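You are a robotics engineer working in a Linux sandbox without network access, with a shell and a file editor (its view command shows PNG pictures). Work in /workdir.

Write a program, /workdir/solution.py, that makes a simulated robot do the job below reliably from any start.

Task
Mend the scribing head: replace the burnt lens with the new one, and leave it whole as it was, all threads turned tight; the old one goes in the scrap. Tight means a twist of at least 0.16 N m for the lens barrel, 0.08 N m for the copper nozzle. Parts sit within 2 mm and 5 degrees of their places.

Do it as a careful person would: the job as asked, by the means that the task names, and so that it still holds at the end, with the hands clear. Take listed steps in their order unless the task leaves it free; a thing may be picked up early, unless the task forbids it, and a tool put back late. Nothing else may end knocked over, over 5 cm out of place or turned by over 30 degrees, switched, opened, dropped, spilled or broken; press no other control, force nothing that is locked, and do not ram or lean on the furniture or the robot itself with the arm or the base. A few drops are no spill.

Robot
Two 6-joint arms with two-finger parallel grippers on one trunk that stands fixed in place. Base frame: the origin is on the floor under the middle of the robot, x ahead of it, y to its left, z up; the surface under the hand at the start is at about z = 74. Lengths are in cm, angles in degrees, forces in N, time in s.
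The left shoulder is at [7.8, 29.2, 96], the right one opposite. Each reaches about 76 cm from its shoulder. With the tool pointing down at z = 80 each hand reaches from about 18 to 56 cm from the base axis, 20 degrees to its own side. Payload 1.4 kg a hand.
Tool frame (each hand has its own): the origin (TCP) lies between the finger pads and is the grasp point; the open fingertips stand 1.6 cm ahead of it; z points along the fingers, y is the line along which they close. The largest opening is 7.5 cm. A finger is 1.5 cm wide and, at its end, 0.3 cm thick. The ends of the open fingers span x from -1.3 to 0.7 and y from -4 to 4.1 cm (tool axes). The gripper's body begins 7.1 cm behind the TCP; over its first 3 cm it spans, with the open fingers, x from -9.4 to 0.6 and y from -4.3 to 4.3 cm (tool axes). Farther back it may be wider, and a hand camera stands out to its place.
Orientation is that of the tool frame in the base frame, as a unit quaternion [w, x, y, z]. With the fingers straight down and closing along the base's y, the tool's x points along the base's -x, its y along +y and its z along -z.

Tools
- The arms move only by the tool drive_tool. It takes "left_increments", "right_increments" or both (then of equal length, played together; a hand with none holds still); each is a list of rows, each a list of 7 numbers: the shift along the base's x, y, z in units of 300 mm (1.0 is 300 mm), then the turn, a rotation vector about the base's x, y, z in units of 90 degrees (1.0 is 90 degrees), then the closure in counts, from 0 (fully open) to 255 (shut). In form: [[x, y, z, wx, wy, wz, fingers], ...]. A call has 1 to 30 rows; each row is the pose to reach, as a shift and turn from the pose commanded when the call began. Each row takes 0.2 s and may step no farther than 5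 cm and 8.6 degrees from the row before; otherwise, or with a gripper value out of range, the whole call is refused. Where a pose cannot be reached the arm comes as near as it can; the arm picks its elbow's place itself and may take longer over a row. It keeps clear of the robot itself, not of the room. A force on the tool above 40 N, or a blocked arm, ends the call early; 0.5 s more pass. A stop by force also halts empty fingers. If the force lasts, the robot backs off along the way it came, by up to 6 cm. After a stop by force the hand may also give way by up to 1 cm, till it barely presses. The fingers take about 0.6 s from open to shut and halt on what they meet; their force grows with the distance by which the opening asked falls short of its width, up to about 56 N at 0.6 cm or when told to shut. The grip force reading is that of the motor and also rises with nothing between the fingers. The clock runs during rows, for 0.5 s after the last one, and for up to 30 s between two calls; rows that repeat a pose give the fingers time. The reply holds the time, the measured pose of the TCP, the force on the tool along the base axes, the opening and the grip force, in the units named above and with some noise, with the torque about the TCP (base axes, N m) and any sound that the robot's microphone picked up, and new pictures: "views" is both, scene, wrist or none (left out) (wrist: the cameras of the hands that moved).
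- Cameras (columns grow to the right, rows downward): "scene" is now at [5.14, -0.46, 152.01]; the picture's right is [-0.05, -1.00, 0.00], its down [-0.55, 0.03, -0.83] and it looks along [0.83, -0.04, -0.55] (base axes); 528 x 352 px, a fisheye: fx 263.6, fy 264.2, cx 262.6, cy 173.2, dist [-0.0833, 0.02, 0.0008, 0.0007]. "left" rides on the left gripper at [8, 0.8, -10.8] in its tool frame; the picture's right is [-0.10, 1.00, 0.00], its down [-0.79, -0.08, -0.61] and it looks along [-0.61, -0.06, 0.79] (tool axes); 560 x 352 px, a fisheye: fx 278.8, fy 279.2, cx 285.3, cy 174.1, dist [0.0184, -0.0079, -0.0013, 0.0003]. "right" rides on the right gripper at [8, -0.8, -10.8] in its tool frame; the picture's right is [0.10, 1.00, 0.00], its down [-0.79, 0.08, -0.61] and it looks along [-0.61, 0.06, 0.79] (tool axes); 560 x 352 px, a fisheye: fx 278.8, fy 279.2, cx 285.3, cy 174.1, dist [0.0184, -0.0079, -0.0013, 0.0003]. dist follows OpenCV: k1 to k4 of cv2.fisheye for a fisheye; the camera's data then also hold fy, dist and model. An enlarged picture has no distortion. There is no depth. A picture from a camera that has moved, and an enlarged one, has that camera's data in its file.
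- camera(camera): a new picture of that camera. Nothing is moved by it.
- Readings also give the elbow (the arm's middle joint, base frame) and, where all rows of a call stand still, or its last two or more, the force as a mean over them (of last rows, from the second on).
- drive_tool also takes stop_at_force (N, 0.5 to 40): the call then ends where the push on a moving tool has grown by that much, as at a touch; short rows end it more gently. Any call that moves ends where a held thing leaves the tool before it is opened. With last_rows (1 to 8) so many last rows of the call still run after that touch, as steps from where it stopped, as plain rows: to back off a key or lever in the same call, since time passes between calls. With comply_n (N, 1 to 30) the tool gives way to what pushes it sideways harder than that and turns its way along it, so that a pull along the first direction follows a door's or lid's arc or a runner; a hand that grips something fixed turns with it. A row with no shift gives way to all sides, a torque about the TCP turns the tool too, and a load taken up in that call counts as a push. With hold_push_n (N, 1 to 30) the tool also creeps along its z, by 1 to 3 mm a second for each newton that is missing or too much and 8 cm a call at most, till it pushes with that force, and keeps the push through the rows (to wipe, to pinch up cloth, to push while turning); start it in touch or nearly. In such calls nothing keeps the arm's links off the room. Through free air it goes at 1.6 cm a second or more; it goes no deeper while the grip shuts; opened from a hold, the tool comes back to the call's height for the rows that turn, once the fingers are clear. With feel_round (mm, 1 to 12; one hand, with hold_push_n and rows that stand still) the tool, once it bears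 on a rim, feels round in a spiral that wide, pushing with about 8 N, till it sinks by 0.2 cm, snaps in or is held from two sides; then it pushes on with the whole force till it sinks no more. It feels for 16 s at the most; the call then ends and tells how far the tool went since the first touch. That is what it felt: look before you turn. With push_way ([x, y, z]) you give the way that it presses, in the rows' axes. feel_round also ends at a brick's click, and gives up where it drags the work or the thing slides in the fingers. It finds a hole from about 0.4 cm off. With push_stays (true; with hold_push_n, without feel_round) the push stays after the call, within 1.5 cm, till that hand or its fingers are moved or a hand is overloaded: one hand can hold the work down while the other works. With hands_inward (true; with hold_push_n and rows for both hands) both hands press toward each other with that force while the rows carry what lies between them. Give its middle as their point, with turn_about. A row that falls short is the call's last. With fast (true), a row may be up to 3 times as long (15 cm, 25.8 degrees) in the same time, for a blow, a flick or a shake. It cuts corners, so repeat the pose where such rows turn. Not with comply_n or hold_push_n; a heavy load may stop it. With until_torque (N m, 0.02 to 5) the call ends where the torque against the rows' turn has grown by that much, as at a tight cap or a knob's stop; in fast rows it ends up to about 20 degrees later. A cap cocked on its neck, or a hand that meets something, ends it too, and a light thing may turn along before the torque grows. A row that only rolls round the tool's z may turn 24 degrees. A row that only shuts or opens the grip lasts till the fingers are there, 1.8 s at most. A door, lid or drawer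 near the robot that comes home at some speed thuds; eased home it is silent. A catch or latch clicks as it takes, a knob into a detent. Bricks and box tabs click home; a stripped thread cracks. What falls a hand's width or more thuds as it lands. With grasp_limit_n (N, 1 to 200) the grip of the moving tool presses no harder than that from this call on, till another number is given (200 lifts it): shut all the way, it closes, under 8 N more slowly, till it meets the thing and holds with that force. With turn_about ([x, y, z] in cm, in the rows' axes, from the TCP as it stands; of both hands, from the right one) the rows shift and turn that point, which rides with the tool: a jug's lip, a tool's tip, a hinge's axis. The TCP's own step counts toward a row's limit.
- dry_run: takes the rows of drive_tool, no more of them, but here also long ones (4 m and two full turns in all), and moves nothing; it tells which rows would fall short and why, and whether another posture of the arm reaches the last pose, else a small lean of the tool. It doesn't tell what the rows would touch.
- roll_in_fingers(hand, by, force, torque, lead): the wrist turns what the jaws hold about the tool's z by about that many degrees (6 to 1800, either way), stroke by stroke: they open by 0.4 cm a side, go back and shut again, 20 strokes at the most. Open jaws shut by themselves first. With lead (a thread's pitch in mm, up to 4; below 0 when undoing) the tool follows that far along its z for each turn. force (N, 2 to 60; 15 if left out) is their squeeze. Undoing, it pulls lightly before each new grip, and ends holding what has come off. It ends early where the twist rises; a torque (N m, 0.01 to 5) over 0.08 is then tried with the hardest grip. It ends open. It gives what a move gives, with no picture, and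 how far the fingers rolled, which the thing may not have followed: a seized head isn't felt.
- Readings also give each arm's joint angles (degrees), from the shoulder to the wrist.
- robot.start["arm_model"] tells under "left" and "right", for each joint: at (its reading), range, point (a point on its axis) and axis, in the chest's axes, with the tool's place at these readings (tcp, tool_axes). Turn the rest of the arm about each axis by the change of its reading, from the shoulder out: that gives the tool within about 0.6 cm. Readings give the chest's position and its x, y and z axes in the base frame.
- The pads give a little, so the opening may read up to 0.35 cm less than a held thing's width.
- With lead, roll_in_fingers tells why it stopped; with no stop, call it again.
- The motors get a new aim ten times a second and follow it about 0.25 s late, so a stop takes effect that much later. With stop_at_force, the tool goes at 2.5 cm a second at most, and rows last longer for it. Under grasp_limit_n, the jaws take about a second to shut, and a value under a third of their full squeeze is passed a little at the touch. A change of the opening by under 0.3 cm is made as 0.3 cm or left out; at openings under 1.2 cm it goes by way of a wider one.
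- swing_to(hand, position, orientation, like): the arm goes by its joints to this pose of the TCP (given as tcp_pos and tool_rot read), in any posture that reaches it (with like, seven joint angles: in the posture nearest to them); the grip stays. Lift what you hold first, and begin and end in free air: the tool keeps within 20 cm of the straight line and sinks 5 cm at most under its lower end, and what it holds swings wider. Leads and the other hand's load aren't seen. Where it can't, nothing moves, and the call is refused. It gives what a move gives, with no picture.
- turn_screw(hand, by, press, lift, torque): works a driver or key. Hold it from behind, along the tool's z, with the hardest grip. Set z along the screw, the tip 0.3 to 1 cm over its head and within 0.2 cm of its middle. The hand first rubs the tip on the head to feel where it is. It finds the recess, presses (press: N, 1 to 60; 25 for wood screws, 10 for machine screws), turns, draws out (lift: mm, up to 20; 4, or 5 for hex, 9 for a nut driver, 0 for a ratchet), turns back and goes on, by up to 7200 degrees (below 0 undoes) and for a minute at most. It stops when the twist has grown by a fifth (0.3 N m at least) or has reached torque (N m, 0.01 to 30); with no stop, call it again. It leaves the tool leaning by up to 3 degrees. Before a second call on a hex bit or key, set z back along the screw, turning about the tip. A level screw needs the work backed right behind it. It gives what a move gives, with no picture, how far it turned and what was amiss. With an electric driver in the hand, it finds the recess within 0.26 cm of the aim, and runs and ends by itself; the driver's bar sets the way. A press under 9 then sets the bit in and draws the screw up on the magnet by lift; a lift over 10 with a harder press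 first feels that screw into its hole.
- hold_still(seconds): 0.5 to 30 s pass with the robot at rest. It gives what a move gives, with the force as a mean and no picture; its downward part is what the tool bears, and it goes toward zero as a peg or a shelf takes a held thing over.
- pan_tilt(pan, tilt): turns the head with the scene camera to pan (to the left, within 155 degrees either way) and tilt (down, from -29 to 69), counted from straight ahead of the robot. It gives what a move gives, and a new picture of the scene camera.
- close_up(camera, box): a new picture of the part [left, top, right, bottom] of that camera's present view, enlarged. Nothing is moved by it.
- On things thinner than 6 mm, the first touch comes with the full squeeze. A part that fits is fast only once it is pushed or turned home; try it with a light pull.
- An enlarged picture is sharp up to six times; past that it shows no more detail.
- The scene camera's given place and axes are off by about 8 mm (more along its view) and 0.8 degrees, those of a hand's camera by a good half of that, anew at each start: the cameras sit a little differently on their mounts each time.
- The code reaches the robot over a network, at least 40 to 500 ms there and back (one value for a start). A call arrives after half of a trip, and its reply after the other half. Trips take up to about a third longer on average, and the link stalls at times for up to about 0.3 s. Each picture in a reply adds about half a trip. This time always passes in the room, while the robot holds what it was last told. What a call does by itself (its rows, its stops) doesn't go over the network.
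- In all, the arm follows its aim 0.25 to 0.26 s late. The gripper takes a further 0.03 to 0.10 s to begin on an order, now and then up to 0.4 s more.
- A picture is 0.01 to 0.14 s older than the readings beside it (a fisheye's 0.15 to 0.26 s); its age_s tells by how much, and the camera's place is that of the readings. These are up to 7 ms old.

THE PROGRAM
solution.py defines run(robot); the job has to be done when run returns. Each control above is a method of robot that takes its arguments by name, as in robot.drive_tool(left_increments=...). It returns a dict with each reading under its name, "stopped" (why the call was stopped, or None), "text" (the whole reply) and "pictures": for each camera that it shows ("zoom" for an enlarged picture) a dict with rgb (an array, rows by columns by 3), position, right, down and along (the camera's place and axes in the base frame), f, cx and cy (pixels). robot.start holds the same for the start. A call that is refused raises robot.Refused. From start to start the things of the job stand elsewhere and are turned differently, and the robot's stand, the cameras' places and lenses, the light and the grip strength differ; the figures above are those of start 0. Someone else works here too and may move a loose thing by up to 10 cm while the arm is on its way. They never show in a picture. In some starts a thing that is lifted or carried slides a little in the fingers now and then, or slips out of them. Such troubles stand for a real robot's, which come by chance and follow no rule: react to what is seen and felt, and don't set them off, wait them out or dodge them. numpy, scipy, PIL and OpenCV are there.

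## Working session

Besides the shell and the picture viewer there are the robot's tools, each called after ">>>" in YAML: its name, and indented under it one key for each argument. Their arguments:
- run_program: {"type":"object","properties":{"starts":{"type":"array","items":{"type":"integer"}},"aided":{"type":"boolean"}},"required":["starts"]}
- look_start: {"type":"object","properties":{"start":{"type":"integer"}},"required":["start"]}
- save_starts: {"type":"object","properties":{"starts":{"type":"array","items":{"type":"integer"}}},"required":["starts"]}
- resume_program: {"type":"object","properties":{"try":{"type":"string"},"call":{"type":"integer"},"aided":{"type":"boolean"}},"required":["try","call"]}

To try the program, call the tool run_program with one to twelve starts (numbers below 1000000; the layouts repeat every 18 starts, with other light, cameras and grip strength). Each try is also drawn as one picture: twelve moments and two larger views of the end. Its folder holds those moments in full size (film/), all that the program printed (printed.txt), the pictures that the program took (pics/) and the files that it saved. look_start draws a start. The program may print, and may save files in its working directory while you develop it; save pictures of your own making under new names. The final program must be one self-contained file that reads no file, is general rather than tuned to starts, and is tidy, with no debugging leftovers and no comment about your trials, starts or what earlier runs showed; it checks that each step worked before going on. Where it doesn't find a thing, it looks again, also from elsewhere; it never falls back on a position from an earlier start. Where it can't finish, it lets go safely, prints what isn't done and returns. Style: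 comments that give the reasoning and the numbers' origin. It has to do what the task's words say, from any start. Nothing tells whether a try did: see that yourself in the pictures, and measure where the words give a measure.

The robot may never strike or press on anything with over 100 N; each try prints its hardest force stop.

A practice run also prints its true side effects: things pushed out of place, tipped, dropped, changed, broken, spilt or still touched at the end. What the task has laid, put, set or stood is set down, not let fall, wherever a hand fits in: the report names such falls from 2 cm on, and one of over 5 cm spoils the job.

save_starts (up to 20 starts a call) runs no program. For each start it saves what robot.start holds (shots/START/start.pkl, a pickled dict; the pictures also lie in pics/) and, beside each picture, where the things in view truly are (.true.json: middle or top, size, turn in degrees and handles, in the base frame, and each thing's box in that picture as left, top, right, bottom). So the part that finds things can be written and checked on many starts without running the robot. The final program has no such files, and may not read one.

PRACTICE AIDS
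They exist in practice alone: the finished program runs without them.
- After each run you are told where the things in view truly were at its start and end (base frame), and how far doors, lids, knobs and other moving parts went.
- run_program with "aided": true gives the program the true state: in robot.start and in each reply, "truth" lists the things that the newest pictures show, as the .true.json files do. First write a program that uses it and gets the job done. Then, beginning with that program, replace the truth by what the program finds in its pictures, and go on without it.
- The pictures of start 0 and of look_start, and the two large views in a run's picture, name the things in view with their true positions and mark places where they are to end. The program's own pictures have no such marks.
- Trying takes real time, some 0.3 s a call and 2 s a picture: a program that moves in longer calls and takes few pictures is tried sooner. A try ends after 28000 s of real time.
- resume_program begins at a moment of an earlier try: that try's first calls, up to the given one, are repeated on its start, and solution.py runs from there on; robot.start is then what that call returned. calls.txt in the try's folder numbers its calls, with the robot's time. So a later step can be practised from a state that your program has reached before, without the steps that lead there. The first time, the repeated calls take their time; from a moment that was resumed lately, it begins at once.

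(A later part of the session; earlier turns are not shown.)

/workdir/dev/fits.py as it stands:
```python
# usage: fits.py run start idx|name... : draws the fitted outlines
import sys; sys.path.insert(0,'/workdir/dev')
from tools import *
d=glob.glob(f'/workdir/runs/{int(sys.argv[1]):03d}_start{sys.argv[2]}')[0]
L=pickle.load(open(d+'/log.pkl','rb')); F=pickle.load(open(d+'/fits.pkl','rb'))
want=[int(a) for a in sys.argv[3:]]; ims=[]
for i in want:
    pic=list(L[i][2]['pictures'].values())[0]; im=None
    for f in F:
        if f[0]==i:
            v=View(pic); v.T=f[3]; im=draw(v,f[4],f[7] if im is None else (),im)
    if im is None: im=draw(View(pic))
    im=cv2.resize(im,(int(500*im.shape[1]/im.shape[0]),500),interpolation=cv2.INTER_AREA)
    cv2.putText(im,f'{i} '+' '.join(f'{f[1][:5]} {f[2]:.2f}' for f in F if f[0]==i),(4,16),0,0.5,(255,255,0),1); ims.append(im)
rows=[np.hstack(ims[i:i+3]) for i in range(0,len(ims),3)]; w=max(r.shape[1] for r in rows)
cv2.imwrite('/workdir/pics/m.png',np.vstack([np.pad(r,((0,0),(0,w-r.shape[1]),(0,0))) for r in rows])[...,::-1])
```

>>> run_program:
  starts: [132,133,134,135,136,137,138,139,140,141,142,143]
  aided: true

```text
start 132: the program ran to its end; ended at 465 s after 286 calls; force stops 0; side effects: none; picture: runs/033_start132/film.png
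truly, at the start (base frame, cm): scribing head middle [47.6, 3.4, 76.6], turned -56.0 degrees; lens middle [53.4, 13.4, 74.9], turned -118.0 degrees; lens barrel middle [47.6, 3.4, 82.7], turned -56.0 degrees; copper nozzle middle [47.6, 3.4, 87.5], turned -56.0 degrees; scrap top [36.5, 22.0, 74.4], turned 119.0 degrees; scrap tray middle [36.5, 22.0, 75.1], turned -61.0 degrees; leaflet middle [59.2, 35.5, 88.3], turned -45.0 degrees; lens coaster middle [59.8, 8.8, 74.3], turned -45.0 degrees
truly, at the end (base frame, cm): scribing head middle [47.5, 2.8, 76.6], turned -56.0 degrees; lens middle [47.5, 2.8, 79.7], turned -136.0 degrees; lens barrel middle [47.5, 2.8, 82.7], turned 6.0 degrees; copper nozzle middle [47.5, 2.8, 87.5], turned 6.0 degrees; burnt lens middle [36.7, 22.0, 75.3], turned -31.0 degrees; scrap top [36.5, 22.0, 74.4], turned 119.0 degrees; scrap tray middle [36.5, 22.0, 75.1], turned -61.0 degrees; white hose plug middle [15.5, 53.4, 74.7], turned -135.0 degrees; leaflet middle [59.2, 35.5, 88.3], turned -45.0 degrees; blue hose plug middle [17.5, 57.4, 74.7], turned -135.0 degrees
The head is mended.

start 133: the program ran to its end; ended at 465 s after 276 calls; force stops 0; side effects: none; picture: runs/033_start133/film.png
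truly, at the start (base frame, cm): scribing head middle [38.3, 9.0, 76.6], turned -123.0 degrees; lens middle [35.9, 22.1, 74.9], turned -139.0 degrees; lens barrel middle [38.3, 9.0, 82.7], turned -123.0 degrees; copper nozzle middle [38.3, 9.0, 87.5], turned -123.0 degrees; scrap top [23.3, 31.5, 74.4], turned 115.0 degrees; leaflet middle [46.3, 33.0, 88.3], turned -44.0 degrees; scrap tray middle [23.3, 31.5, 75.1], turned -65.0 degrees; lens coaster middle [49.1, 5.3, 74.3], turned -45.0 degrees; white hose plug middle [4.9, 49.8, 74.7], turned -135.0 degrees; blue hose plug middle [6.8, 53.9, 74.7], turned -135.0 degrees
truly, at the end (base frame, cm): scribing head middle [38.4, 8.5, 76.6], turned -128.0 degrees; lens middle [38.4, 8.6, 79.7], turned -163.0 degrees; lens barrel middle [38.4, 8.5, 82.7], turned -59.0 degrees; copper nozzle middle [38.4, 8.5, 87.5], turned -59.0 degrees; burnt lens middle [24.9, 32.4, 75.3], turned -20.0 degrees; scrap top [23.3, 31.5, 74.4], turned 115.0 degrees; leaflet middle [46.3, 33.0, 88.3], turned -44.0 degrees; scrap tray middle [23.3, 31.5, 75.1], turned -65.0 degrees; white hose plug middle [4.9, 49.8, 74.7], turned -135.0 degrees; blue hose plug middle [6.8, 53.9, 74.7], turned -135.0 degrees
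The head is mended.

start 134: the program ran to its end; ended at 519 s after 301 calls; force stops 0; side effects: none; picture: runs/033_start134/film.png
truly, at the start (base frame, cm): scribing head middle [48.2, -7.2, 76.6], turned -90.0 degrees; lens middle [61.4, -13.5, 74.9], turned -154.0 degrees; lens barrel middle [48.2, -7.2, 82.7], turned -90.0 degrees; copper nozzle middle [48.2, -7.2, 87.5], turned -90.0 degrees; scrap top [56.3, 9.1, 74.4], turned 83.0 degrees; scrap tray middle [56.3, 9.1, 75.1], turned -97.0 degrees; green hose plug middle [46.1, 33.3, 74.7], turned -180.0 degrees; lens coaster middle [58.5, -31.0, 74.3], turned -90.0 degrees; red hose plug middle [50.3, 31.8, 74.7], turned -180.0 degrees
truly, at the end (base frame, cm): scribing head middle [48.2, -7.1, 76.6], turned -89.0 degrees; lens middle [48.3, -7.1, 79.7], turned -141.0 degrees; spacer ring middle [48.1, -34.9, 76.6], turned -120.0 degrees; cover window middle [47.7, -34.9, 77.9], turned -120.0 degrees; gas ring middle [47.2, -34.9, 79.2], turned -119.0 degrees; lens barrel middle [44.1, -23.1, 78.4], turned -44.0 degrees; copper nozzle middle [44.1, -23.1, 83.2], turned -44.0 degrees; burnt lens middle [47.8, -34.9, 74.9], turned -125.0 degrees; scrap top [56.3, 9.1, 74.4], turned 83.0 degrees; green hose plug middle [46.1, 33.3, 74.7], turned -180.0 degrees; red hose plug middle [50.3, 31.8, 74.7], turned -180.0 degrees; yellow hose plug middle [54.5, 33.3, 74.7], turned -180.0 degrees; lens coaster middle [58.5, -31.0, 74.3], turned -90.0 degrees; white hose plug middle [58.7, 31.8, 74.7], turned -180.0 degrees; blue hose plug middle [62.9, 33.3, 74.7], turned -180.0 degrees
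Trouble: the burnt lens with what is on it came along with the spacer ring with what is on it.
Trouble: the burnt lens with what is on it is not where or as it was.
Trouble: the spacer ring is not where or as it was.
Trouble: the spacer ring is not where or as it was.
Trouble: the spacer ring is not where or as it was.
Trouble: the spacer ring is not where or as it was.
Trouble: the spacer ring is out of reach.
Trouble: the spacer ring is out of reach.
Trouble: the spacer ring is out of reach.
Trouble: the spacer ring is out of reach.
Trouble: the spacer ring is out of reach.
Trouble: the spacer ring is out of reach.
Trouble: the spacer ring is out of reach.
Trouble: the spacer ring is out of reach.
Trouble: the spacer ring is out of reach.
Trouble: the spacer ring is out of reach.
Not finished: the head is not whole; the threads are not tight; the burnt lens has not been seen in the scrap.

start 135: the program ran to its end; ended at 633 s after 309 calls; force stops 0; side effects: none; picture: runs/033_start135/film.png
truly, at the start (base frame, cm): scribing head middle [48.9, -9.5, 76.6], turned -61.0 degrees; lens middle [68.4, -8.0, 74.9], turned 19.0 degrees; lens barrel middle [48.9, -9.5, 82.7], turned -61.0 degrees; copper nozzle middle [48.9, -9.5, 87.5], turned -61.0 degrees; scrap top [39.1, 5.8, 74.4], turned 104.0 degrees; scrap tray middle [39.1, 5.8, 75.1], turned -76.0 degrees; red hose plug middle [20.2, 22.7, 74.7], turned -135.0 degrees; green hose plug middle [16.2, 20.8, 74.7], turned -135.0 degrees; yellow hose plug middle [22.1, 26.7, 74.7], turned -135.0 degrees; white hose plug middle [26.2, 28.6, 74.7], turned -135.0 degrees; blue hose plug middle [28.1, 32.7, 74.7], turned -135.0 degrees
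truly, at the end (base frame, cm): scribing head middle [48.9, -9.5, 76.6], turned -62.0 degrees; lens middle [48.9, -9.5, 79.7], turned 0.0 degrees; lens barrel middle [48.9, -9.5, 82.7], turned 0.0 degrees; copper nozzle middle [48.9, -9.5, 87.5], turned 0.0 degrees; burnt lens middle [39.2, 5.8, 75.3], turned -46.0 degrees; scrap top [39.1, 5.8, 74.4], turned 104.0 degrees; blue hose plug middle [28.1, 32.7, 74.7], turned -135.0 degrees; white hose plug middle [26.2, 28.6, 74.7], turned -135.0 degrees; yellow hose plug middle [22.1, 26.7, 74.7], turned -135.0 degrees; red hose plug middle [20.2, 22.7, 74.7], turned -135.0 degrees; green hose plug middle [16.2, 20.8, 74.7], turned -135.0 degrees; scrap tray middle [39.1, 5.8, 75.1], turned -76.0 degrees
The head is mended.

start 136: the program ran to its end; ended at 522 s after 266 calls; force stops 0; side effects: none; picture: runs/033_start136/film.png
truly, at the start (base frame, cm): scribing head middle [36.2, -5.1, 76.6], turned -114.0 degrees; lens middle [23.3, -7.0, 74.9], turned 128.0 degrees; lens barrel middle [36.2, -5.1, 82.7], turned -114.0 degrees; copper nozzle middle [36.2, -5.1, 87.5], turned -114.0 degrees; scrap top [37.0, 13.3, 74.4], turned 74.0 degrees; lens coaster middle [38.5, -16.0, 74.3], turned -90.0 degrees; scrap tray middle [37.0, 13.3, 75.1], turned -106.0 degrees; leaflet middle [54.4, -5.1, 88.3], turned -88.0 degrees
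truly, at the end (base frame, cm): scribing head middle [36.3, -4.9, 76.6], turned -114.0 degrees; lens middle [36.3, -4.9, 79.7], turned 113.0 degrees; lens barrel middle [36.3, -4.9, 82.7], turned -46.0 degrees; copper nozzle middle [36.3, -4.9, 87.5], turned -46.0 degrees; burnt lens middle [37.1, 13.2, 75.3], turned -103.0 degrees; scrap top [37.0, 13.3, 74.4], turned 74.0 degrees; red hose plug middle [30.3, 46.8, 74.7], turned -180.0 degrees; green hose plug middle [26.1, 48.3, 74.7], turned -180.0 degrees; yellow hose plug middle [34.5, 48.3, 74.7], turned -180.0 degrees; white hose plug middle [38.7, 46.8, 74.7], turned -180.0 degrees; blue hose plug middle [42.9, 48.3, 74.7], turned -180.0 degrees; lens coaster middle [38.5, -16.0, 74.3], turned -90.0 degrees; scrap tray middle [37.0, 13.3, 75.1], turned -106.0 degrees; leaflet middle [54.4, -5.1, 88.3], turned -88.0 degrees
The head is mended.

start 137: the program ran to its end; ended at 419 s after 258 calls; force stops 0; side effects: none; picture: runs/033_start137/film.png
truly, at the start (base frame, cm): scribing head middle [40.3, -14.6, 76.6], turned -162.0 degrees; lens middle [40.3, -40.8, 74.9], turned 4.0 degrees; lens barrel middle [40.3, -14.6, 82.7], turned -162.0 degrees; copper nozzle middle [40.3, -14.6, 87.5], turned -162.0 degrees; scrap top [36.3, 4.5, 74.4], turned 85.0 degrees; scrap tray middle [36.3, 4.5, 75.1], turned -95.0 degrees; lens coaster middle [38.5, -36.0, 74.3], turned -90.0 degrees; leaflet middle [56.5, -14.3, 88.3], turned -89.0 degrees; red hose plug middle [30.3, 26.8, 74.7], turned -180.0 degrees; green hose plug middle [26.1, 28.3, 74.7], turned -180.0 degrees; yellow hose plug middle [34.5, 28.3, 74.7], turned -180.0 degrees; white hose plug middle [38.7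, 26.8, 74.7], turned -180.0 degrees; blue hose plug middle [42.9, 28.3, 74.7], turned -180.0 degrees
truly, at the end (base frame, cm): scribing head middle [40.3, -14.6, 76.6], turned -163.0 degrees; lens middle [40.3, -14.7, 79.7], turned 41.0 degrees; lens barrel middle [40.3, -14.6, 82.7], turned -96.0 degrees; copper nozzle middle [40.3, -14.6, 87.5], turned -96.0 degrees; burnt lens middle [36.4, 4.3, 75.3], turned -147.0 degrees; scrap top [36.3, 4.5, 74.4], turned 85.0 degrees; green hose plug middle [26.1, 28.3, 74.7], turned -180.0 degrees; red hose plug middle [30.3, 26.8, 74.7], turned -180.0 degrees; yellow hose plug middle [34.5, 28.3, 74.7], turned -180.0 degrees; lens coaster middle [38.5, -36.0, 74.3], turned -90.0 degrees; white hose plug middle [38.7, 26.8, 74.7], turned -180.0 degrees; blue hose plug middle [42.9, 28.3, 74.7], turned -180.0 degrees; leaflet middle [56.5, -14.3, 88.3], turned -89.0 degrees; scrap tray middle [36.3, 4.5, 75.1], turned -95.0 degrees
The head is mended.

start 138: the program ran to its end; ended at 529 s after 270 calls; force stops 0; side effects: none; picture: runs/033_start138/film.png
truly, at the start (base frame, cm): scribing head middle [45.1, -10.0, 76.6], turned -49.0 degrees; lens middle [53.4, 10.2, 74.9], turned 139.0 degrees; lens barrel middle [45.1, -10.0, 82.7], turned -49.0 degrees; copper nozzle middle [45.1, -10.0, 87.5], turned -49.0 degrees; scrap top [41.2, 12.0, 74.4], turned 95.0 degrees; scrap tray middle [41.2, 12.0, 75.1], turned -85.0 degrees; lens coaster middle [48.5, -21.0, 74.3], turned -90.0 degrees; leaflet middle [65.9, -0.9, 88.3], turned -91.0 degrees
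truly, at the end (base frame, cm): scribing head middle [45.3, -9.8, 76.6], turned -54.0 degrees; lens middle [45.3, -9.7, 79.7], turned 122.0 degrees; lens barrel middle [45.3, -9.8, 82.7], turned 9.0 degrees; copper nozzle middle [45.3, -9.8, 87.5], turned 9.0 degrees; burnt lens middle [41.2, 12.0, 75.3], turned -24.0 degrees; scrap top [41.2, 12.0, 74.4], turned 95.0 degrees; green hose plug middle [36.1, 43.3, 74.7], turned -180.0 degrees; red hose plug middle [40.3, 41.8, 74.7], turned -180.0 degrees; yellow hose plug middle [44.5, 43.3, 74.7], turned -180.0 degrees; white hose plug middle [48.7, 41.8, 74.7], turned -180.0 degrees; blue hose plug middle [52.9, 43.3, 74.7], turned -180.0 degrees; lens coaster middle [48.5, -21.0, 74.3], turned -90.0 degrees; scrap tray middle [41.2, 12.0, 75.1], turned -85.0 degrees
The head is mended.

start 139: the program ran to its end; ended at 454 s after 263 calls; force stops 0; side effects: none; picture: runs/033_start139/film.png
truly, at the start (base frame, cm): scribing head middle [38.0, 7.0, 76.6], turned -39.0 degrees; lens middle [24.9, 1.4, 74.9], turned -162.0 degrees; lens barrel middle [38.0, 7.0, 82.7], turned -39.0 degrees; copper nozzle middle [38.0, 7.0, 87.5], turned -39.0 degrees; scrap top [39.4, 24.2, 74.4], turned 85.0 degrees; scrap tray middle [39.4, 24.2, 75.1], turned -95.0 degrees; lens coaster middle [38.5, -16.0, 74.3], turned -90.0 degrees; red hose plug middle [30.3, 46.8, 74.7], turned -180.0 degrees; leaflet middle [56.2, -0.8, 88.3], turned -92.0 degrees; white hose plug middle [38.7, 46.8, 74.7], turned -180.0 degrees; yellow hose plug middle [34.5, 48.3, 74.7], turned -180.0 degrees; green hose plug middle [26.1, 48.3, 74.7], turned -180.0 degrees; blue hose plug middle [42.9, 48.3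, 74.7], turned -180.0 degrees
truly, at the end (base frame, cm): scribing head middle [38.0, 6.7, 76.6], turned -43.0 degrees; lens middle [37.9, 6.8, 79.7], turned -170.0 degrees; lens barrel middle [38.0, 6.7, 82.7], turned 32.0 degrees; copper nozzle middle [38.0, 6.7, 87.5], turned 32.0 degrees; burnt lens middle [39.7, 24.3, 75.3], turned 12.0 degrees; scrap top [39.4, 24.2, 74.4], turned 85.0 degrees; red hose plug middle [30.3, 46.8, 74.7], turned -180.0 degrees; green hose plug middle [26.1, 48.3, 74.7], turned -180.0 degrees; yellow hose plug middle [34.5, 48.3, 74.7], turned -180.0 degrees; white hose plug middle [38.7, 46.8, 74.7], turned -180.0 degrees; blue hose plug middle [42.9, 48.3, 74.7], turned -180.0 degrees; scrap tray middle [39.4, 24.2, 75.1], turned -95.0 degrees; lens coaster middle [38.5, -16.0, 74.3], turned -90.0 degrees
Trouble: the new lens does not seem to sit right.
The head is mended.

start 140: the program ran to its end; ended at 485 s after 267 calls; force stops 0; side effects: none; picture: runs/033_start140/film.png
truly, at the start (base frame, cm): scribing head middle [36.8, -19.8, 76.6], turned -87.0 degrees; lens middle [48.7, -11.0, 74.9], turned 36.0 degrees; lens barrel middle [36.8, -19.8, 82.7], turned -87.0 degrees; copper nozzle middle [36.8, -19.8, 87.5], turned -87.0 degrees; scrap top [38.3, 7.7, 74.4], turned 87.0 degrees; green hose plug middle [31.1, 33.3, 74.7], turned -180.0 degrees; red hose plug middle [35.3, 31.8, 74.7], turned -180.0 degrees; yellow hose plug middle [39.5, 33.3, 74.7], turned -180.0 degrees; white hose plug middle [43.7, 31.8, 74.7], turned -180.0 degrees; lens coaster middle [43.5, -31.0, 74.3], turned -90.0 degrees; blue hose plug middle [47.9, 33.3, 74.7], turned -180.0 degrees; scrap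 tray middle [38.3, 7.7, 75.1], turned -93.0 degrees; leaflet middle [61.1, -15.1, 88.3], turned -89.0 degrees
truly, at the end (base frame, cm): scribing head middle [36.9, -19.7, 76.6], turned -89.0 degrees; lens middle [36.9, -19.8, 79.7], turned 29.0 degrees; lens barrel middle [36.9, -19.7, 82.7], turned -27.0 degrees; copper nozzle middle [36.9, -19.7, 87.5], turned -27.0 degrees; burnt lens middle [38.3, 7.7, 75.3], turned -39.0 degrees; scrap top [38.3, 7.7, 74.4], turned 87.0 degrees; green hose plug middle [31.1, 33.3, 74.7], turned -180.0 degrees; red hose plug middle [35.3, 31.8, 74.7], turned -180.0 degrees; yellow hose plug middle [39.5, 33.3, 74.7], turned -180.0 degrees; white hose plug middle [43.7, 31.8, 74.7], turned -180.0 degrees; lens coaster middle [43.5, -31.0, 74.3], turned -90.0 degrees; blue hose plug middle [47.9, 33.3, 74.7], turned -180.0 degrees; scrap tray middle [38.3, 7.7, 75.1], turned -93.0 degrees; leaflet middle [61.1, -15.1, 88.3], turned -89.0 degrees
The head is mended.

start 141: the program ran to its end; ended at 517 s after 329 calls; force stops 0; side effects: none; picture: runs/033_start141/film.png
truly, at the start (base frame, cm): scribing head middle [43.0, -10.3, 76.6], turned -94.0 degrees; lens middle [51.0, -4.2, 74.9], turned 161.0 degrees; lens barrel middle [43.0, -10.3, 82.7], turned -94.0 degrees; copper nozzle middle [43.0, -10.3, 87.5], turned -94.0 degrees; scrap top [49.7, 13.7, 74.4], turned 91.0 degrees; lens coaster middle [53.5, -26.0, 74.3], turned -90.0 degrees; scrap tray middle [49.7, 13.7, 75.1], turned -89.0 degrees; green hose plug middle [41.1, 38.3, 74.7], turned -180.0 degrees; red hose plug middle [45.3, 36.8, 74.7], turned -180.0 degrees
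truly, at the end (base frame, cm): scribing head middle [43.2, -10.4, 76.6], turned -97.0 degrees; lens middle [43.1, -10.4, 79.7], turned 179.0 degrees; lens barrel middle [43.2, -10.4, 82.7], turned -21.0 degrees; copper nozzle middle [43.2, -10.4, 87.5], turned -21.0 degrees; burnt lens middle [49.9, 11.9, 75.3], turned -78.0 degrees; scrap top [49.7, 13.7, 74.4], turned 91.0 degrees; green hose plug middle [41.1, 38.3, 74.7], turned -180.0 degrees; red hose plug middle [45.3, 36.8, 74.7], turned -180.0 degrees; yellow hose plug middle [49.5, 38.3, 74.7], turned -180.0 degrees; white hose plug middle [53.7, 36.8, 74.7], turned -180.0 degrees; lens coaster middle [53.5, -26.0, 74.3], turned -90.0 degrees; blue hose plug middle [57.9, 38.3, 74.7], turned -180.0 degrees; scrap tray middle [49.7, 13.7, 75.1], turned -89.0 degrees
The head is mended.

start 142: the program ran to its end; ended at 1177 s after 663 calls; force stops 0; side effects: none; picture: runs/033_start142/film.png
truly, at the start (base frame, cm): scribing head middle [31.0, -11.5, 76.6], turned -19.0 degrees; lens middle [30.7, -22.6, 74.9], turned -145.0 degrees; lens barrel middle [31.0, -11.5, 82.7], turned -19.0 degrees; copper nozzle middle [31.0, -11.5, 87.5], turned -19.0 degrees; scrap top [32.3, 6.4, 74.4], turned -143.0 degrees; lens coaster middle [38.5, -21.0, 74.3], turned -90.0 degrees; red hose plug middle [30.3, 41.8, 74.7], turned -180.0 degrees; yellow hose plug middle [34.5, 43.3, 74.7], turned -180.0 degrees; green hose plug middle [26.1, 43.3, 74.7], turned -180.0 degrees; white hose plug middle [38.7, 41.8, 74.7], turned -180.0 degrees; blue hose plug middle [42.9, 43.3, 74.7], turned -180.0 degrees; scrap tray middle [32.3, 6.4, 75.1], turned 37.0 degrees; leaflet middle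 [55.0, 0.6, 88.3], turned -89.0 degrees
truly, at the end (base frame, cm): scribing head middle [30.9, -11.3, 76.6], turned -17.0 degrees; lens middle [30.9, -11.3, 79.7], turned -157.0 degrees; spacer ring middle [31.0, -11.3, 81.5], turned -50.0 degrees; cover window middle [41.1, -3.1, 74.9], turned -15.0 degrees; gas ring middle [41.2, -3.1, 76.3], turned -15.0 degrees; lens barrel middle [42.7, -29.1, 78.4], turned 15.0 degrees; copper nozzle middle [42.7, -29.1, 83.2], turned 15.0 degrees; burnt lens middle [34.5, -7.9, 75.7], turned -9.0 degrees; scrap top [32.3, 6.4, 74.4], turned -143.0 degrees; red hose plug middle [30.3, 41.8, 74.7], turned -180.0 degrees; green hose plug middle [26.1, 43.3, 74.7], turned -180.0 degrees; yellow hose plug middle [34.5, 43.3, 74.7], turned -180.0 degrees; white hose plug middle [38.7, 41.8, 74.7], turned -180.0 degrees; blue hose plug middle [42.9, 43.3, 74.7], turned -180.0 degrees; lens coaster middle [38.5, -21.0, 74.3], turned -90.0 degrees; scrap tray middle [32.3, 6.4, 75.1], turned 37.0 degrees
Trouble: the burnt lens with what is on it is not where or as it was.
Trouble: the spacer ring does not seem to sit right.
Trouble: the cover window is not where or as it was.
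Trouble: the cover window is not where or as it was.
Trouble: the cover window is not where or as it was.
Trouble: the cover window is not where or as it was.
Trouble: the cover window is not where or as it was.
Trouble: the cover window is not where or as it was.
Trouble: the cover window is not where or as it was.
Trouble: the cover window is not where or as it was.
Trouble: the cover window is not where or as it was.
Trouble: the cover window is not where or as it was.
Trouble: the cover window is not where or as it was.
Trouble: the cover window is not where or as it was.
Trouble: the cover window is not where or as it was.
Trouble: the cover window is not where or as it was.
Not finished: the head is not whole; the threads are not tight; the burnt lens has not been seen in the scrap.

start 143: the program ran to its end; ended at 466 s after 268 calls; force stops 0; side effects: none; picture: runs/033_start143/film.png
truly, at the start (base frame, cm): scribing head middle [40.4, -20.9, 76.6], turned -79.0 degrees; lens middle [47.5, -5.4, 74.9], turned -73.0 degrees; lens barrel middle [40.4, -20.9, 82.7], turned -79.0 degrees; copper nozzle middle [40.4, -20.9, 87.5], turned -79.0 degrees; scrap top [41.4, 6.1, 74.4], turned 107.0 degrees; green hose plug middle [36.1, 33.3, 74.7], turned -180.0 degrees; red hose plug middle [40.3, 31.8, 74.7], turned -180.0 degrees; yellow hose plug middle [44.5, 33.3, 74.7], turned -180.0 degrees; white hose plug middle [48.7, 31.8, 74.7], turned -180.0 degrees; lens coaster middle [48.5, -31.0, 74.3], turned -90.0 degrees; blue hose plug middle [52.9, 33.3, 74.7], turned -180.0 degrees; scrap tray middle [41.4, 6.1, 75.1], turned -73.0 degrees; leaflet middle [66.2, -9.1, 88.3], turned -92.0 degrees
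truly, at the end (base frame, cm): scribing head middle [40.5, -20.9, 76.6], turned -81.0 degrees; lens middle [40.4, -20.9, 79.7], turned -98.0 degrees; lens barrel middle [40.5, -20.9, 82.7], turned -2.0 degrees; copper nozzle middle [40.5, -20.9, 87.5], turned -2.0 degrees; burnt lens middle [41.7, 6.0, 75.3], turned -48.0 degrees; scrap top [41.4, 6.1, 74.4], turned 107.0 degrees; green hose plug middle [36.1, 33.3, 74.7], turned -180.0 degrees; red hose plug middle [40.3, 31.8, 74.7], turned -180.0 degrees; yellow hose plug middle [44.5, 33.3, 74.7], turned -180.0 degrees; lens coaster middle [48.5, -31.0, 74.3], turned -90.0 degrees; white hose plug middle [48.7, 31.8, 74.7], turned -180.0 degrees; blue hose plug middle [52.9, 33.3, 74.7], turned -180.0 degrees; scrap tray middle [41.4, 6.1, 75.1], turned -73.0 degrees
The head is mended.
```

```bash
cd /workdir; sed -n '/pick burnt/,$p' runs/033_start134/dbg.txt | sed -E 's/ with what is on it/+/g; s/head \[[^]]*\] y[-0-9]* t[0-9]*; //; s/ genuine / g/; s/  +/ /g; s/\[ /[/g' | cut -c1-260 | head -75
```

```text
 88 pick burnt lens+ t None
 89 route 6 to [45.45 -8.03 88.8 ] hd 29 lean 15 clear 2.2
 90 lag [-0.09 0.35 -0.14 0.07 -0.07 -0.15] F [-2.9 -1.6 -0.9] M 0.0 hd 29.0 z 88.65
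 91 fit head 0.97 d [0. 0.01 -0.08 0.15 -0.14 0.09] at [47.4 -6.95 74.01]
 93 fit head 0.87 d [0.02 0. 0.08 -0.02 -0.06 -0.11] at [47.42 -6.95 74.09]
 94 squeeze (15, 3.49) True 3.46
 96 fit burnt lens+ 0.83 d [-0.02 -0.07 0.09 -0.41 -0.01 0. ] at [47.34 -7.01 79.64] gTrue
 96 fit head 0.96 d [0.02 0.05 0.07 0.34 -0. 0.22] at [47.45 -6.9 74.17]
 96 along False
 97 set_down burnt lens+ t 170.0
 97 route 18 to [47.16 -34.9 78.46] hd -7 lean 15 clear 1.4
 99 fit burnt lens+ 0.85 d [0.02 0.03 -0.05 0.06 -0.13 0.01] at [47.39 -34.93 76.1 ] gTrue
 101 lag [-0.11 -0.06 0.25 0.13 0.25 -0.22] F [-3.57 0.24 3.93] M 0.0 hd -7.0 z 76.5
 102 lag [-0.1 -0.1 0.44 0.13 0.25 -0.22] F [-3.88 1. 9.3 ] M -0.03 hd -7.0 z 76.4
 105 fit burnt lens+ 0.97 d [-0.05 0.01 -0.03 -0.76 0.23 0.04] at [47.37 -34.94 73.97] gTrue
 105 TRUE lens [61.4, -13.5, 74.9] y-154 t0; barrel [44.1, -23.1, 78.4] y-44 t0; spacer [48.3, -35.0, 76.3] y-125 t0; cover [48.3, -35.0, 77.7] y-125 t0; gas [48.3, -35.0, 79.1] y-125 t0; burnt [48.3, -35.0, 74.9] y-125 t0
 105 pick new lens head t None
 106 route 12 to [58.92 -14.3 79.62] hd 17 lean 24 clear 1.7
 108 fit new lens 0.99 d [-0.06 0.57 0.04 -0.2 0.37 -0.01] at [60.6 -13.23 74.04] gTrue
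 110 fit new lens 0.96 d [0.01 0.12 0.17 0.1 -0.32 -0.02] at [60.61 -13.11 74.21] gTrue
 112 squeeze (15, 3.49) True 3.36
 113 put_on new lens t 198.4
 113 route 12 to [46.94 -7.17 83.32] hd 29 lean 24 clear 1.2
 115 fit new lens 0.89 d [0.02 0.04 0.03 0.19 0.05 0. ] at [47.57 -7.01 80.63] gTrue
 115 fit head 0.86 d [-0.06 0.13 0.08 -0.03 -0.04 0.17] at [47.36 -6.82 74.18]
 115 off [0.23 -0.19 1.66]
 117 fit new lens 0.92 d [-0.05 -0.05 0.02 -0.05 0.09 0. ] at [47.3 -6.9 79.76] gTrue
 117 fit head 0.86 d [-0.05 0.02 -0.05 -0.09 0.03 -0.01] at [47.31 -6.8 74.13]
 117 off [0.01 -0.11 0.83]
 119 fit new lens 0.92 d [0.01 -0. -0.02 -0.05 -0.01 0. ] at [47.27 -6.83 79.72] gTrue
 119 fit head 0.88 d [-0. -0.01 -0. -0.01 -0.01 -0. ] at [47.31 -6.81 74.13]
 119 off [-0.02 -0.02 0.79]
 120 lag [-0. -0. 0.27 -0.15 0.28 -0.31] F [1.61 0.4 5.4 ] M 0.04 hd 28.9 z 81.36
 121 fit new lens 1.00 d [0.13 0.11 -0.04 0.46 -0.32 0. ] at [47.39 -6.7 78.82] gTrue
 121 fit head 0.78 d [0.02 0.03 -0.06 0.04 -0.04 0. ] at [47.32 -6.78 74.07]
 121 off [0.09 0.08 -0.05]
 124 fit head 0.87 d [0.03 -0.04 0.06 -0.14 0.07 -0.09] at [47.35 -6.82 74.13]
 124 fit head 0.85 d [0.01 0.01 -0.01 0.24 -0.1 0.12] at [47.37 -6.81 74.12]
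 124 fit new lens 0.96 d [0. 0.02 0.01 -0.08 0.3 0. ] at [47.34 -6.8 78.93] gTrue
 124 check True ['new'] False askew False
 124 TRUE lens [48.3, -7.1, 79.7] y-141 t0; barrel [44.1, -23.1, 78.4] y-44 t0; spacer [48.3, -35.0, 76.3] y-125 t0; cover [48.3, -35.0, 77.7] y-125 t0; gas [48.3, -35.0, 79.1] y-125 t0; burnt [48.3, -35.0, 74.9] y-125 t0
 124 pick spacer ring+ head t None
 125 route 16 to [45.56 -34.59 83.93] hd -7 lean 15 clear 1.8
 126 lag [-0.17 -0.26 0.13 -0.22 0.07 -0.39] F [-1.3 -0.1 0. ] M -0.01 hd -7.2 z 84.05
 127 fit burnt lens+ 0.96 d [-0.04 0.01 -0.03 0.01 0.11 0.02] at [47.34 -34.93 73.94] gTrue
 128 lag [-0.21 -0.1 0.29 -0.14 -0.09 -0.26] F [-2.4 -0.4 1. ] M 0.0 hd -7.1 z 78.19
 129 fit burnt lens+ 0.98 d [0.06 0.14 0.06 0.01 -0.16 0.09] at [47.4 -34.79 74. ] gTrue
 132 squeeze (15, 3.49) True 3.46
 134 fit spacer ring+ 0.96 d [-0.03 0.02 0.05 0.21 -0.24 -0.02] at [47.34 -34.75 76.24] gTrue
 134 fit burnt lens 0.61 d [-0.17 0. 0.53 -0.73 2.94 -0.03] at [47.23 -34.79 74.53] gTrue
 134 along True
 135 lag [0.01 -0.03 0.38 -0.11 -0. 0.1 ] F [-3.8 0.4 5.6] M -0.01 hd -6.7 z 78.25
 137 !! the burnt lens+ came along with the spacer ring+
 139 inspect t 236.6
 139 route 9 to [40.94 -10.38 92.05] hd 29 lean 15 clear 4.5
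 141 fit head 0.98 d [-0.02 -0.29 -0.13 -0.48 0.39 -0.31] at [47.35 -7.09 73.99]
 141 fit head 0.99 d [0. 0. 0.01 0.29 -0.16 0.11] at [47.35 -7.09 74. ]
 141 fit new lens 0.98 d [0.06 0.06 -0.07 -0.19 0.41 -0. ] at [47.41 -7.02 78.72] gTrue
 141 check True ['new'] False askew False
 141 TRUE lens [48.3, -7.1, 79.7] y-141 t0; barrel [44.1, -23.1, 78.4] y-44 t0; spacer [48.1, -34.9, 76.6] y-120 t18; cover [47.7, -34.9, 77.9] y-120 t18; gas [47.2, -34.9, 79.2] y-119 t18; burnt [47.8, -34.9, 74.9] y-125 t0
 141 pick spacer ring+ head t None
 142 route 12 to [45.58 -34.45 83.95] hd -7 lean 15 clear 1.6
 144 fit burnt lens+ 0.64 d [-0.16 -0. -0.56 1.09 -1.53 0.03] at [47.24 -34.79 73.43] gFalse
 144 !! the burnt lens+ is not where or as it was
 146 inspect t 250.3
 146 route 9 to [40.98 -10.58 91.96] hd 29 lean 15 clear 4.5
 148 fit head 0.60 d [0.05 -0. -0.05 0.02 -0.25 -0.03] at [47.4 -7.09 73.95]
 148 fit head 0.60 d [0.05 -0. -0.05 0.02 -0.25 -0.03] at [47.4 -7.09 73.95]
 148 check False ['new', 'spa', 'cov', 'gas'] False askew False
 148 fit head 0.70 d [0.05 -0. -0.05 0.1 -0.22 0.02] at [47.4 -7.09 73.95]
 148 fit head 0.70 d [0.05 -0. -0.05 0.1 -0.22 0.02] at [47.4 -7.09 73.95]
 148 check False ['new', 'cov', 'gas'] False askew False
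 148 fit head 0.68 d [0.05 -0. -0.05 0.03 -0.26 -0.02] at [47.4 -7.09 73.95]
 148 fit head 0.68 d [0.05 -0. -0.05 0.03 -0.26 -0.02] at [47.4 -7.09 73.95]
 148 check False ['new', 'spa', 'cov'] False askew False
```

```bash
cd /workdir; sed -n '/pick burnt/,$p' runs/033_start142/dbg.txt | sed -E 's/ with what is on it/+/g; s/head \[[^]]*\] y[-0-9]* t[0-9]*; //; s/ genuine / g/; s/  +/ /g; s/\[ /[/g' | cut -c1-260 | head -60
```

```text
 78 pick burnt lens+ t None
 79 route 7 to [29.5 -12.31 88.69] hd 37 lean 15 clear 2.2
 81 fit head 0.87 d [0.05 -0.04 -0.06 0.06 -0.31 -0.18] at [31.29 -11.06 73.92]
 83 fit head 0.86 d [0.05 0.01 -0.02 -0.11 0.2 -0.03] at [31.34 -11.05 73.89]
 86 squeeze (15, 3.49) True 3.43
 88 fit burnt lens+ 0.81 d [-0.07 -0.06 0.06 -0.36 0.87 -0. ] at [31.27 -10.99 79.7 ] gTrue
 88 fit head 0.91 d [-0.05 0.06 0.08 -0.02 -0.19 0.09] at [31.29 -10.99 73.97]
 88 along False
 89 set_down burnt lens+ t 161.1
 89 route 11 to [41.13 -3.19 78.51] hd 29 lean 16 clear 1.9
 91 fit burnt lens+ 0.39 d [-0.18 -0.12 -0.05 -3.09 2.48 -0.02] at [41.09 -3.16 76.06] gFalse
 91 fit burnt lens+ 0.39 d [-0.18 -0.12 -0.05 -3.09 2.47 -0.02] at [41.09 -3.16 76.06] gFalse
 92 lag [0.66 0.55 0.52 0.86 -1.77 0.21] F [1.2 0. 6.6] M 0.01 hd 29.5 z 77.73
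 93 lag [0.78 0.53 0.55 1.24 -1.78 0.03] F [0.59 1.08 4.8 ] M -0.01 hd 29.4 z 76.82
 96 fit burnt lens+ 0.12 d [-0.32 -0.43 0.15 -0.42 0.42 0.03] at [41.02 -3.48 74.15] gFalse
 96 !! the burnt lens+ is not where or as it was
 98 inspect t 176.2
 98 route 6 to [24.98 -14.47 91.87] hd 29 lean 15 clear 1.7
 99 lag [0.05 0.29 -0.09 0.27 -0.27 0.17] F [1.5 0.5 0.7] M 0.02 hd 29.0 z 91.78
 100 fit head 0.51 d [-0.16 -0.01 0.12 0.32 0.2 0.35] at [31.18 -11.06 74.01]
 100 fit head 0.51 d [-0.16 -0.01 0.12 0.32 0.2 0.35] at [31.18 -11.06 74.01]
 100 check False ['bur', 'spa', 'cov', 'gas'] False askew False
 100 fit head 0.58 d [-0.16 -0.01 0.12 0.3 0.18 0.34] at [31.18 -11.06 74.01]
 100 fit head 0.58 d [-0.16 -0.01 0.12 0.3 0.18 0.34] at [31.18 -11.06 74.01]
 100 check False ['bur', 'spa', 'cov'] False askew False
 100 fit head 0.70 d [-0.16 -0.01 0.12 0.29 0.09 0.31] at [31.18 -11.06 74.01]
 100 fit head 0.70 d [-0.16 -0.01 0.12 0.29 0.09 0.31] at [31.18 -11.06 74.01]
 100 check False ['bur', 'spa'] False askew False
 100 fit head 0.75 d [-0.16 -0.02 0.13 0.24 0.16 0.32] at [31.17 -11.07 74.02]
 100 fit head 0.75 d [-0.16 -0.02 0.13 0.24 0.16 0.32] at [31.17 -11.07 74.02]
 100 check False ['bur'] False askew False
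 100 fit head 0.95 d [-0.14 0.01 0.05 0.25 0.42 0.36] at [31.2 -11.04 73.94]
 100 check True [] False askew False
 100 TRUE lens [30.7, -22.6, 74.9] y-145 t0; barrel [42.7, -29.1, 78.4] y15 t0; spacer [38.4, -3.8, 74.9] y-89 t180; cover [41.5, -3.0, 75.3] y-17 t22; gas [42.1, -2.8, 76.6] y-17 t22; burnt [34.5, -7.9, 75.7] y-9 t90
 100 find_missing t None
 101 route 11 to [33.36 1.25 92. ] hd -42 lean 5 clear 6.3
 103 spot gas ring 1 [43.2 -3. 74.9] axis [0. -0. 1.] toppled False
 103 route 11 to [32.96 -9.14 92. ] hd 38 lean 5 clear 10.9
 105 route 11 to [43.11 -11.34 92. ] hd 118 lean 5 clear 8.4
 107 route 18 to [28.54 -38.22 101. ] hd -20 lean 0 clear 5.9
 112 route 12 to [25.31 -5.52 92. ] hd -43 lean 5 clear 4.5
 114 route 11 to [24.76 -15.9 92. ] hd 37 lean 5 clear 4.4
 116 route 11 to [34.88 -18.25 92. ] hd 117 lean 5 clear 5.2
 118 spot cover window 1 [38.7 5.8 74.9] axis [0. -0. 1.] toppled False
 118 route 24 to [28.32 -14.77 92. ] hd -71 lean 5 clear 7.0
 120 route 10 to [22.85 -22.55 92. ] hd 1 lean 5 clear 0.9
 122 spot burnt lens 1 [53.6 -31.2 74.9] axis [0. -0. 1.] toppled False
 122 route 18 to [31.92 -30.44 92. ] hd 97 lean 5 clear 1.1
 124 route 16 to [25.4 10.2 92. ] hd -26 lean 5 clear 5.9
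 126 route 11 to [27.91 0.11 92. ] hd 54 lean 5 clear 6.5
 128 route 11 to [38.28 0.83 92. ] hd 134 lean 5 clear 7.7
 130 route 27 to [41.45 -21.02 92. ] hd -78 lean 5 clear 6.8
 132 route 11 to [35. -29.17 92. ] hd 2 lean 5 clear 6.4
 134 route 11 to [41.91 -36.94 92. ] hd 82 lean 5 clear 6.3
 136 spot spacer ring 1 [38.4 -3.6 74.9] axis [0. -0. 1.] toppled False
 136 scan True [('burnt lens', 1, [53.6, -31.2, 74.0]), ('cover window', 1, [38.7, 5.8, 74.0]), ('gas ring', 1, [43.2, -3.0, 74.0]), ('spacer ring', 1, [38.4, -3.6, 74.0])]
 136 TRUE lens [30.7, -22.6, 74.9] y-145 t0; barrel [42.7, -29.1, 78.4] y15 t0; spacer [38.4, -3.8, 74.9] y-89 t180; cover [41.5, -3.0, 75.3] y-17 t22; gas [42.1, -2.8, 76.6] y-17 t22; burnt [34.5, -7.9, 75.7] y-9 t90
 136 pick new lens head t None
 137 route 8 to [30.2 -23.28 79.85] hd 49 lean 15 clear 2.3
 139 fit new lens 0.96 d [0.1 0.06 -0.07 -0.78 0.22 0. ] at [31.04 -22.35 73.93] gTrue
```

```bash
cd /workdir; python3 dev/fits.py 33 142 88 91 96; cp pics/m.png pics/m1.png; python3 dev/fits.py 33 134 129 134 144; python3 - <<'EOF'
import cv2,numpy as np,pickle
a=cv2.imread('/workdir/pics/m1.png'); b=cv2.imread('/workdir/pics/m.png')
w=max(a.shape[1],b.shape[1])
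cv2.imwrite('/workdir/pics/m.png',np.vstack([np.pad(x,((0,0),(0,w-x.shape[1]),(0,0))) for x in (a,b)]))
for run,rg in (('142',range(85,97)),('134',range(129,138))):
    L=pickle.load(open(f'/workdir/runs/033_start{run}/log.pkl','rb'))
    for i in rg:
        n,k,r=L[i]
        print(i,n,len(k.get('right_increments',[])),r.get('clock'),r['right_tcp_pos'],r['right_opening'],r['right_grip_force'],r['right_contact_force'],r.get('stopped'),[l for l in r['text'].split('\n') if 'sound' in l or 'heard' in l])
        for t in r.get('truth',[]) or []:
            if n!='drive_tool' and any(w in t['name'] for w in('burnt','spacer','cover','gas')): print('      ',t['name'],t['centre'],t['yaw'],t['tilt'])
EOF
```

```text
85 drive_tool 2 154.6 [31.0, -11.55, 81.01] 6.11 0.0 [1.6, 1.9, -0.7] None []
86 drive_tool 4 157.9 [31.04, -11.56, 81.05] 3.43 15.2 [-0.1, 0.2, -0.6] None []
87 drive_tool 4 159.3 [31.04, -11.46, 82.0] 3.43 15.3 [3.0, 2.1, -1.6] None []Traceback (most recent call last):
  File "<stdin>", line 9, in <module>
KeyError: 'right_tcp_pos'
```

View /workdir/pics/m.png

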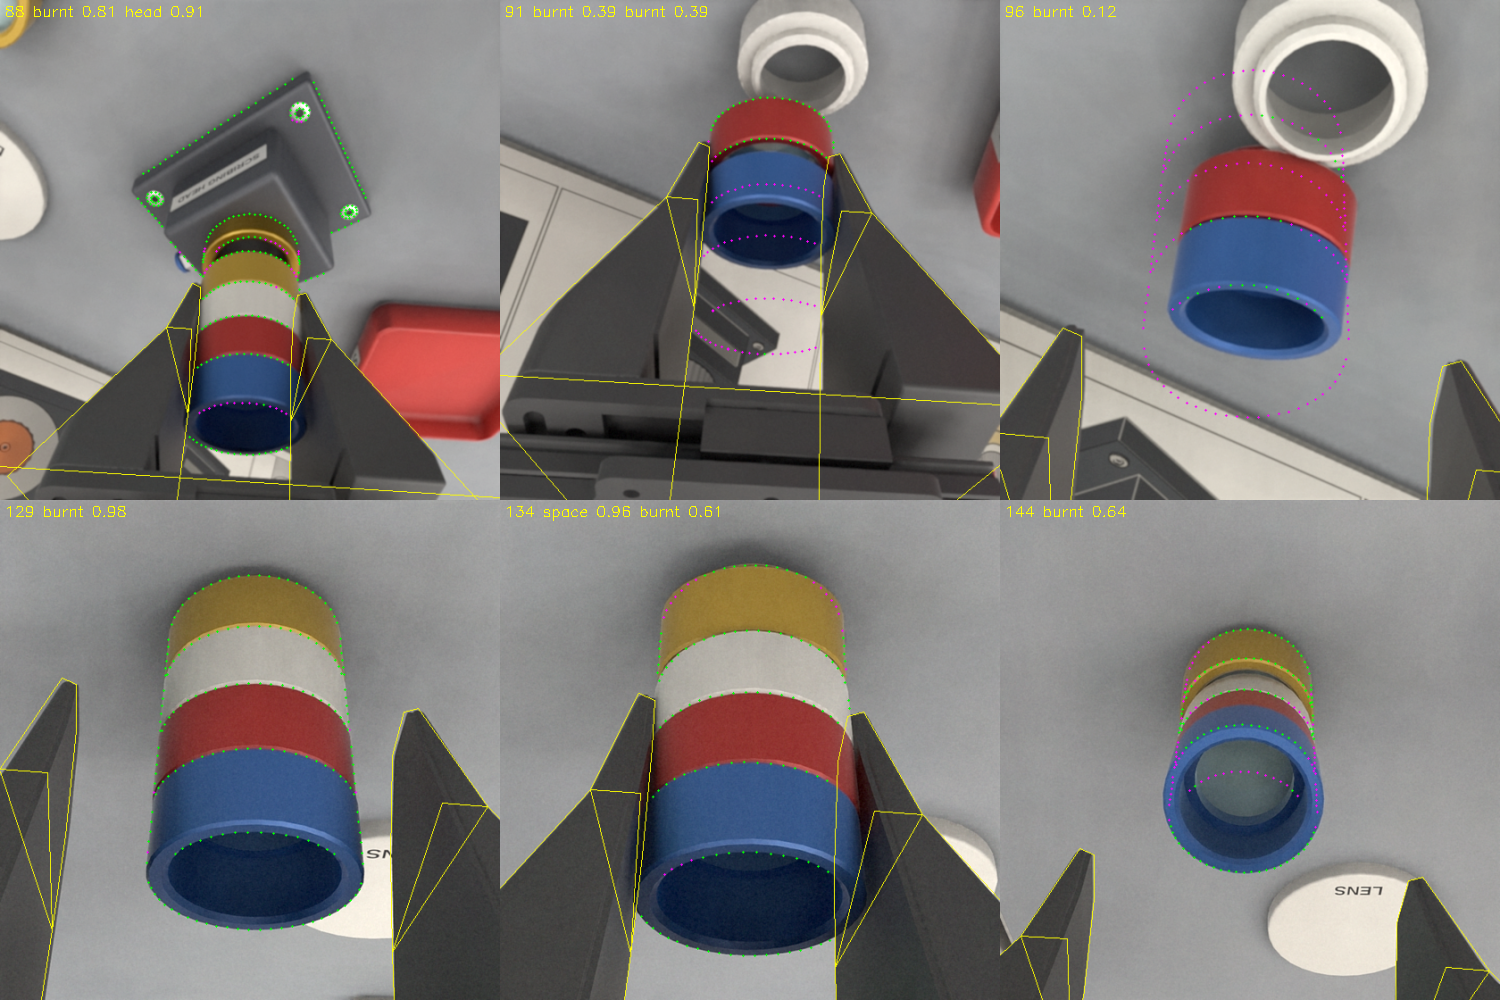

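```bash
cd /workdir; cat > dev/calls.py <<'EOF'
import pickle,sys,glob
run,start,a,b=map(int,sys.argv[1:5])
L=pickle.load(open(f'/workdir/runs/{run:03d}_start{start}/log.pkl','rb'))
for i in range(a,b+1):
    n,k,r=L[i]
    if n=='drive_tool':
        s='right' if 'right_increments' in k else 'left'
        print(i,n,len(k[s+'_increments']),r.get('clock'),r[s+'_tcp_pos'],r[s+'_opening'],r[s+'_grip_force'],r[s+'_contact_force'],r.get('stopped'),[l for l in r['text'].split('\n') if l and not l.startswith(('left','right','chest','head pan','clock'))])
    else:
        print(i,n,'; '.join(f"{t['name'][:6]} {t['centre']} y{t['yaw']:.0f} t{t['tilt']}" for t in r.get('truth',[]) or [] if any(w in t['name'] for w in('burnt','spacer','cover','gas','barrel')) or t['name']=='lens'))
EOF
python3 dev/calls.py 33 142 85 96; python3 dev/calls.py 33 134 129 138;  python3 dev/calls.py 32 131 126 131
```

```text
85 drive_tool 2 154.6 [31.0, -11.55, 81.01] 6.11 0.0 [1.6, 1.9, -0.7] None []
86 drive_tool 4 157.9 [31.04, -11.56, 81.05] 3.43 15.2 [-0.1, 0.2, -0.6] None []
87 drive_tool 4 159.3 [31.04, -11.46, 82.0] 3.43 15.3 [3.0, 2.1, -1.6] None []
88 close_up lens [30.7, -22.6, 74.9] y-145 t0; spacer [30.9, -11.3, 82.0] y-17 t0; cover  [30.9, -11.3, 83.4] y-17 t0; gas ri [30.9, -11.3, 84.8] y-17 t0; lens b [42.7, -29.1, 78.4] y15 t0; burnt  [30.9, -11.3, 80.6] y-17 t0
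89 drive_tool 3 161.1 [31.06, -11.5, 82.89] 3.43 14.7 [1.7, 0.0, -2.1] None []
90 drive_tool 12 165.1 [40.98, -3.49, 78.45] 3.37 11.5 [-3.1, -2.3, 0.5] None []
91 close_up lens [30.7, -22.6, 74.9] y-145 t0; spacer [39.0, -3.7, 74.9] y-92 t180; cover  [40.9, -3.3, 76.7] y-16 t4; gas ri [41.0, -3.2, 78.6] y-16 t3; lens b [42.7, -29.1, 78.4] y15 t0
92 drive_tool 3 167.0 [41.72, -2.96, 77.56] 3.37 12.0 [1.2, 0.0, 6.6] None []
93 drive_tool 6 168.8 [41.83, -2.98, 76.64] 3.37 11.4 [0.1, -0.2, 4.2] None []
94 drive_tool 3 170.2 [41.23, -3.43, 76.27] 5.26 0.0 [-0.2, 0.3, 1.7] None []
95 drive_tool 5 171.9 [39.29, -4.49, 83.5] 5.26 0.1 [3.3, 2.7, -1.1] None []
96 close_up lens [30.7, -22.6, 74.9] y-145 t0; spacer [38.4, -3.8, 74.9] y-89 t180; cover  [41.5, -3.0, 75.3] y-17 t22; gas ri [42.1, -2.8, 76.6] y-17 t22; lens b [42.7, -29.1, 78.4] y15 t0
129 close_up lens [48.3, -7.1, 79.7] y-141 t0; spacer [48.3, -35.0, 76.3] y-125 t0; cover  [48.3, -35.0, 77.7] y-125 t0; gas ri [48.3, -35.0, 79.1] y-125 t0; lens b [44.1, -23.1, 78.4] y-44 t0; burnt  [48.3, -35.0, 74.9] y-125 t0
130 drive_tool 2 221.9 [48.1, -35.07, 78.23] 6.07 0.0 [-4.8, 0.2, 1.4] None []
131 drive_tool 2 223.0 [48.19, -35.05, 78.16] 6.07 0.0 [-2.6, 0.8, 0.6] None []
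132 drive_tool 4 226.3 [48.21, -34.97, 78.1] 3.46 16.0 [-1.0, -0.6, 0.2] None []
133 drive_tool 4 227.8 [48.18, -34.97, 78.9] 3.46 15.7 [0.6, -0.4, -1.3] None []
134 close_up lens [48.3, -7.1, 79.7] y-141 t0; spacer [48.2, -34.9, 77.0] y-125 t0; cover  [48.2, -34.9, 78.4] y-125 t0; gas ri [48.2, -34.9, 79.8] y-125 t0; lens b [44.1, -23.1, 78.4] y-44 t0; burnt  [48.1, -34.9, 75.2] y-124 t14
135 drive_tool 4 229.7 [48.3, -34.94, 78.38] 3.46 15.7 [-3.8, 0.4, 5.6] None []
136 drive_tool 3 231.1 [48.28, -34.97, 78.27] 5.26 0.1 [-1.4, -0.1, 1.5] None []
137 drive_tool 5 232.7 [46.73, -34.75, 83.94] 5.26 0.0 [3.0, -0.5, 0.1] None []
138 drive_tool 3 234.1 [46.68, -34.76, 83.98] 6.46 0.1 [2.4, -0.3, -1.1] None []
126 close_up lens [29.8, 8.5, 79.7] y-28 t0; spacer [41.8, 16.3, 76.3] y8 t0; cover  [41.8, 16.3, 77.7] y8 t0; gas ri [41.8, 16.3, 79.1] y8 t0; lens b [37.6, -1.4, 78.4] y75 t0; burnt  [41.8, 16.3, 74.9] y8 t0
127 drive_tool 2 213.3 [41.6, 16.55, 77.69] 6.05 0.0 [-0.7, 0.7, 0.3] None []
128 drive_tool 4 216.6 [41.68, 16.54, 77.65] 3.47 15.1 [1.1, -0.7, 0.4] None []
129 drive_tool 4 218.1 [41.55, 16.54, 78.49] 3.47 14.2 [0.6, -0.4, -1.5] None []
130 close_up lens [29.8, 8.5, 79.7] y-28 t0; spacer [41.7, 16.3, 77.1] y8 t0; cover  [41.7, 16.3, 78.5] y8 t0; gas ri [41.7, 16.3, 79.9] y8 t0; lens b [37.6, -1.4, 78.4] y75 t0; burnt  [41.5, 16.4, 75.2] y8 t15
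131 drive_tool 3 220.1 [41.52, 16.53, 79.4] 3.47 15.1 [0.0, -0.2, -1.5] None []
```

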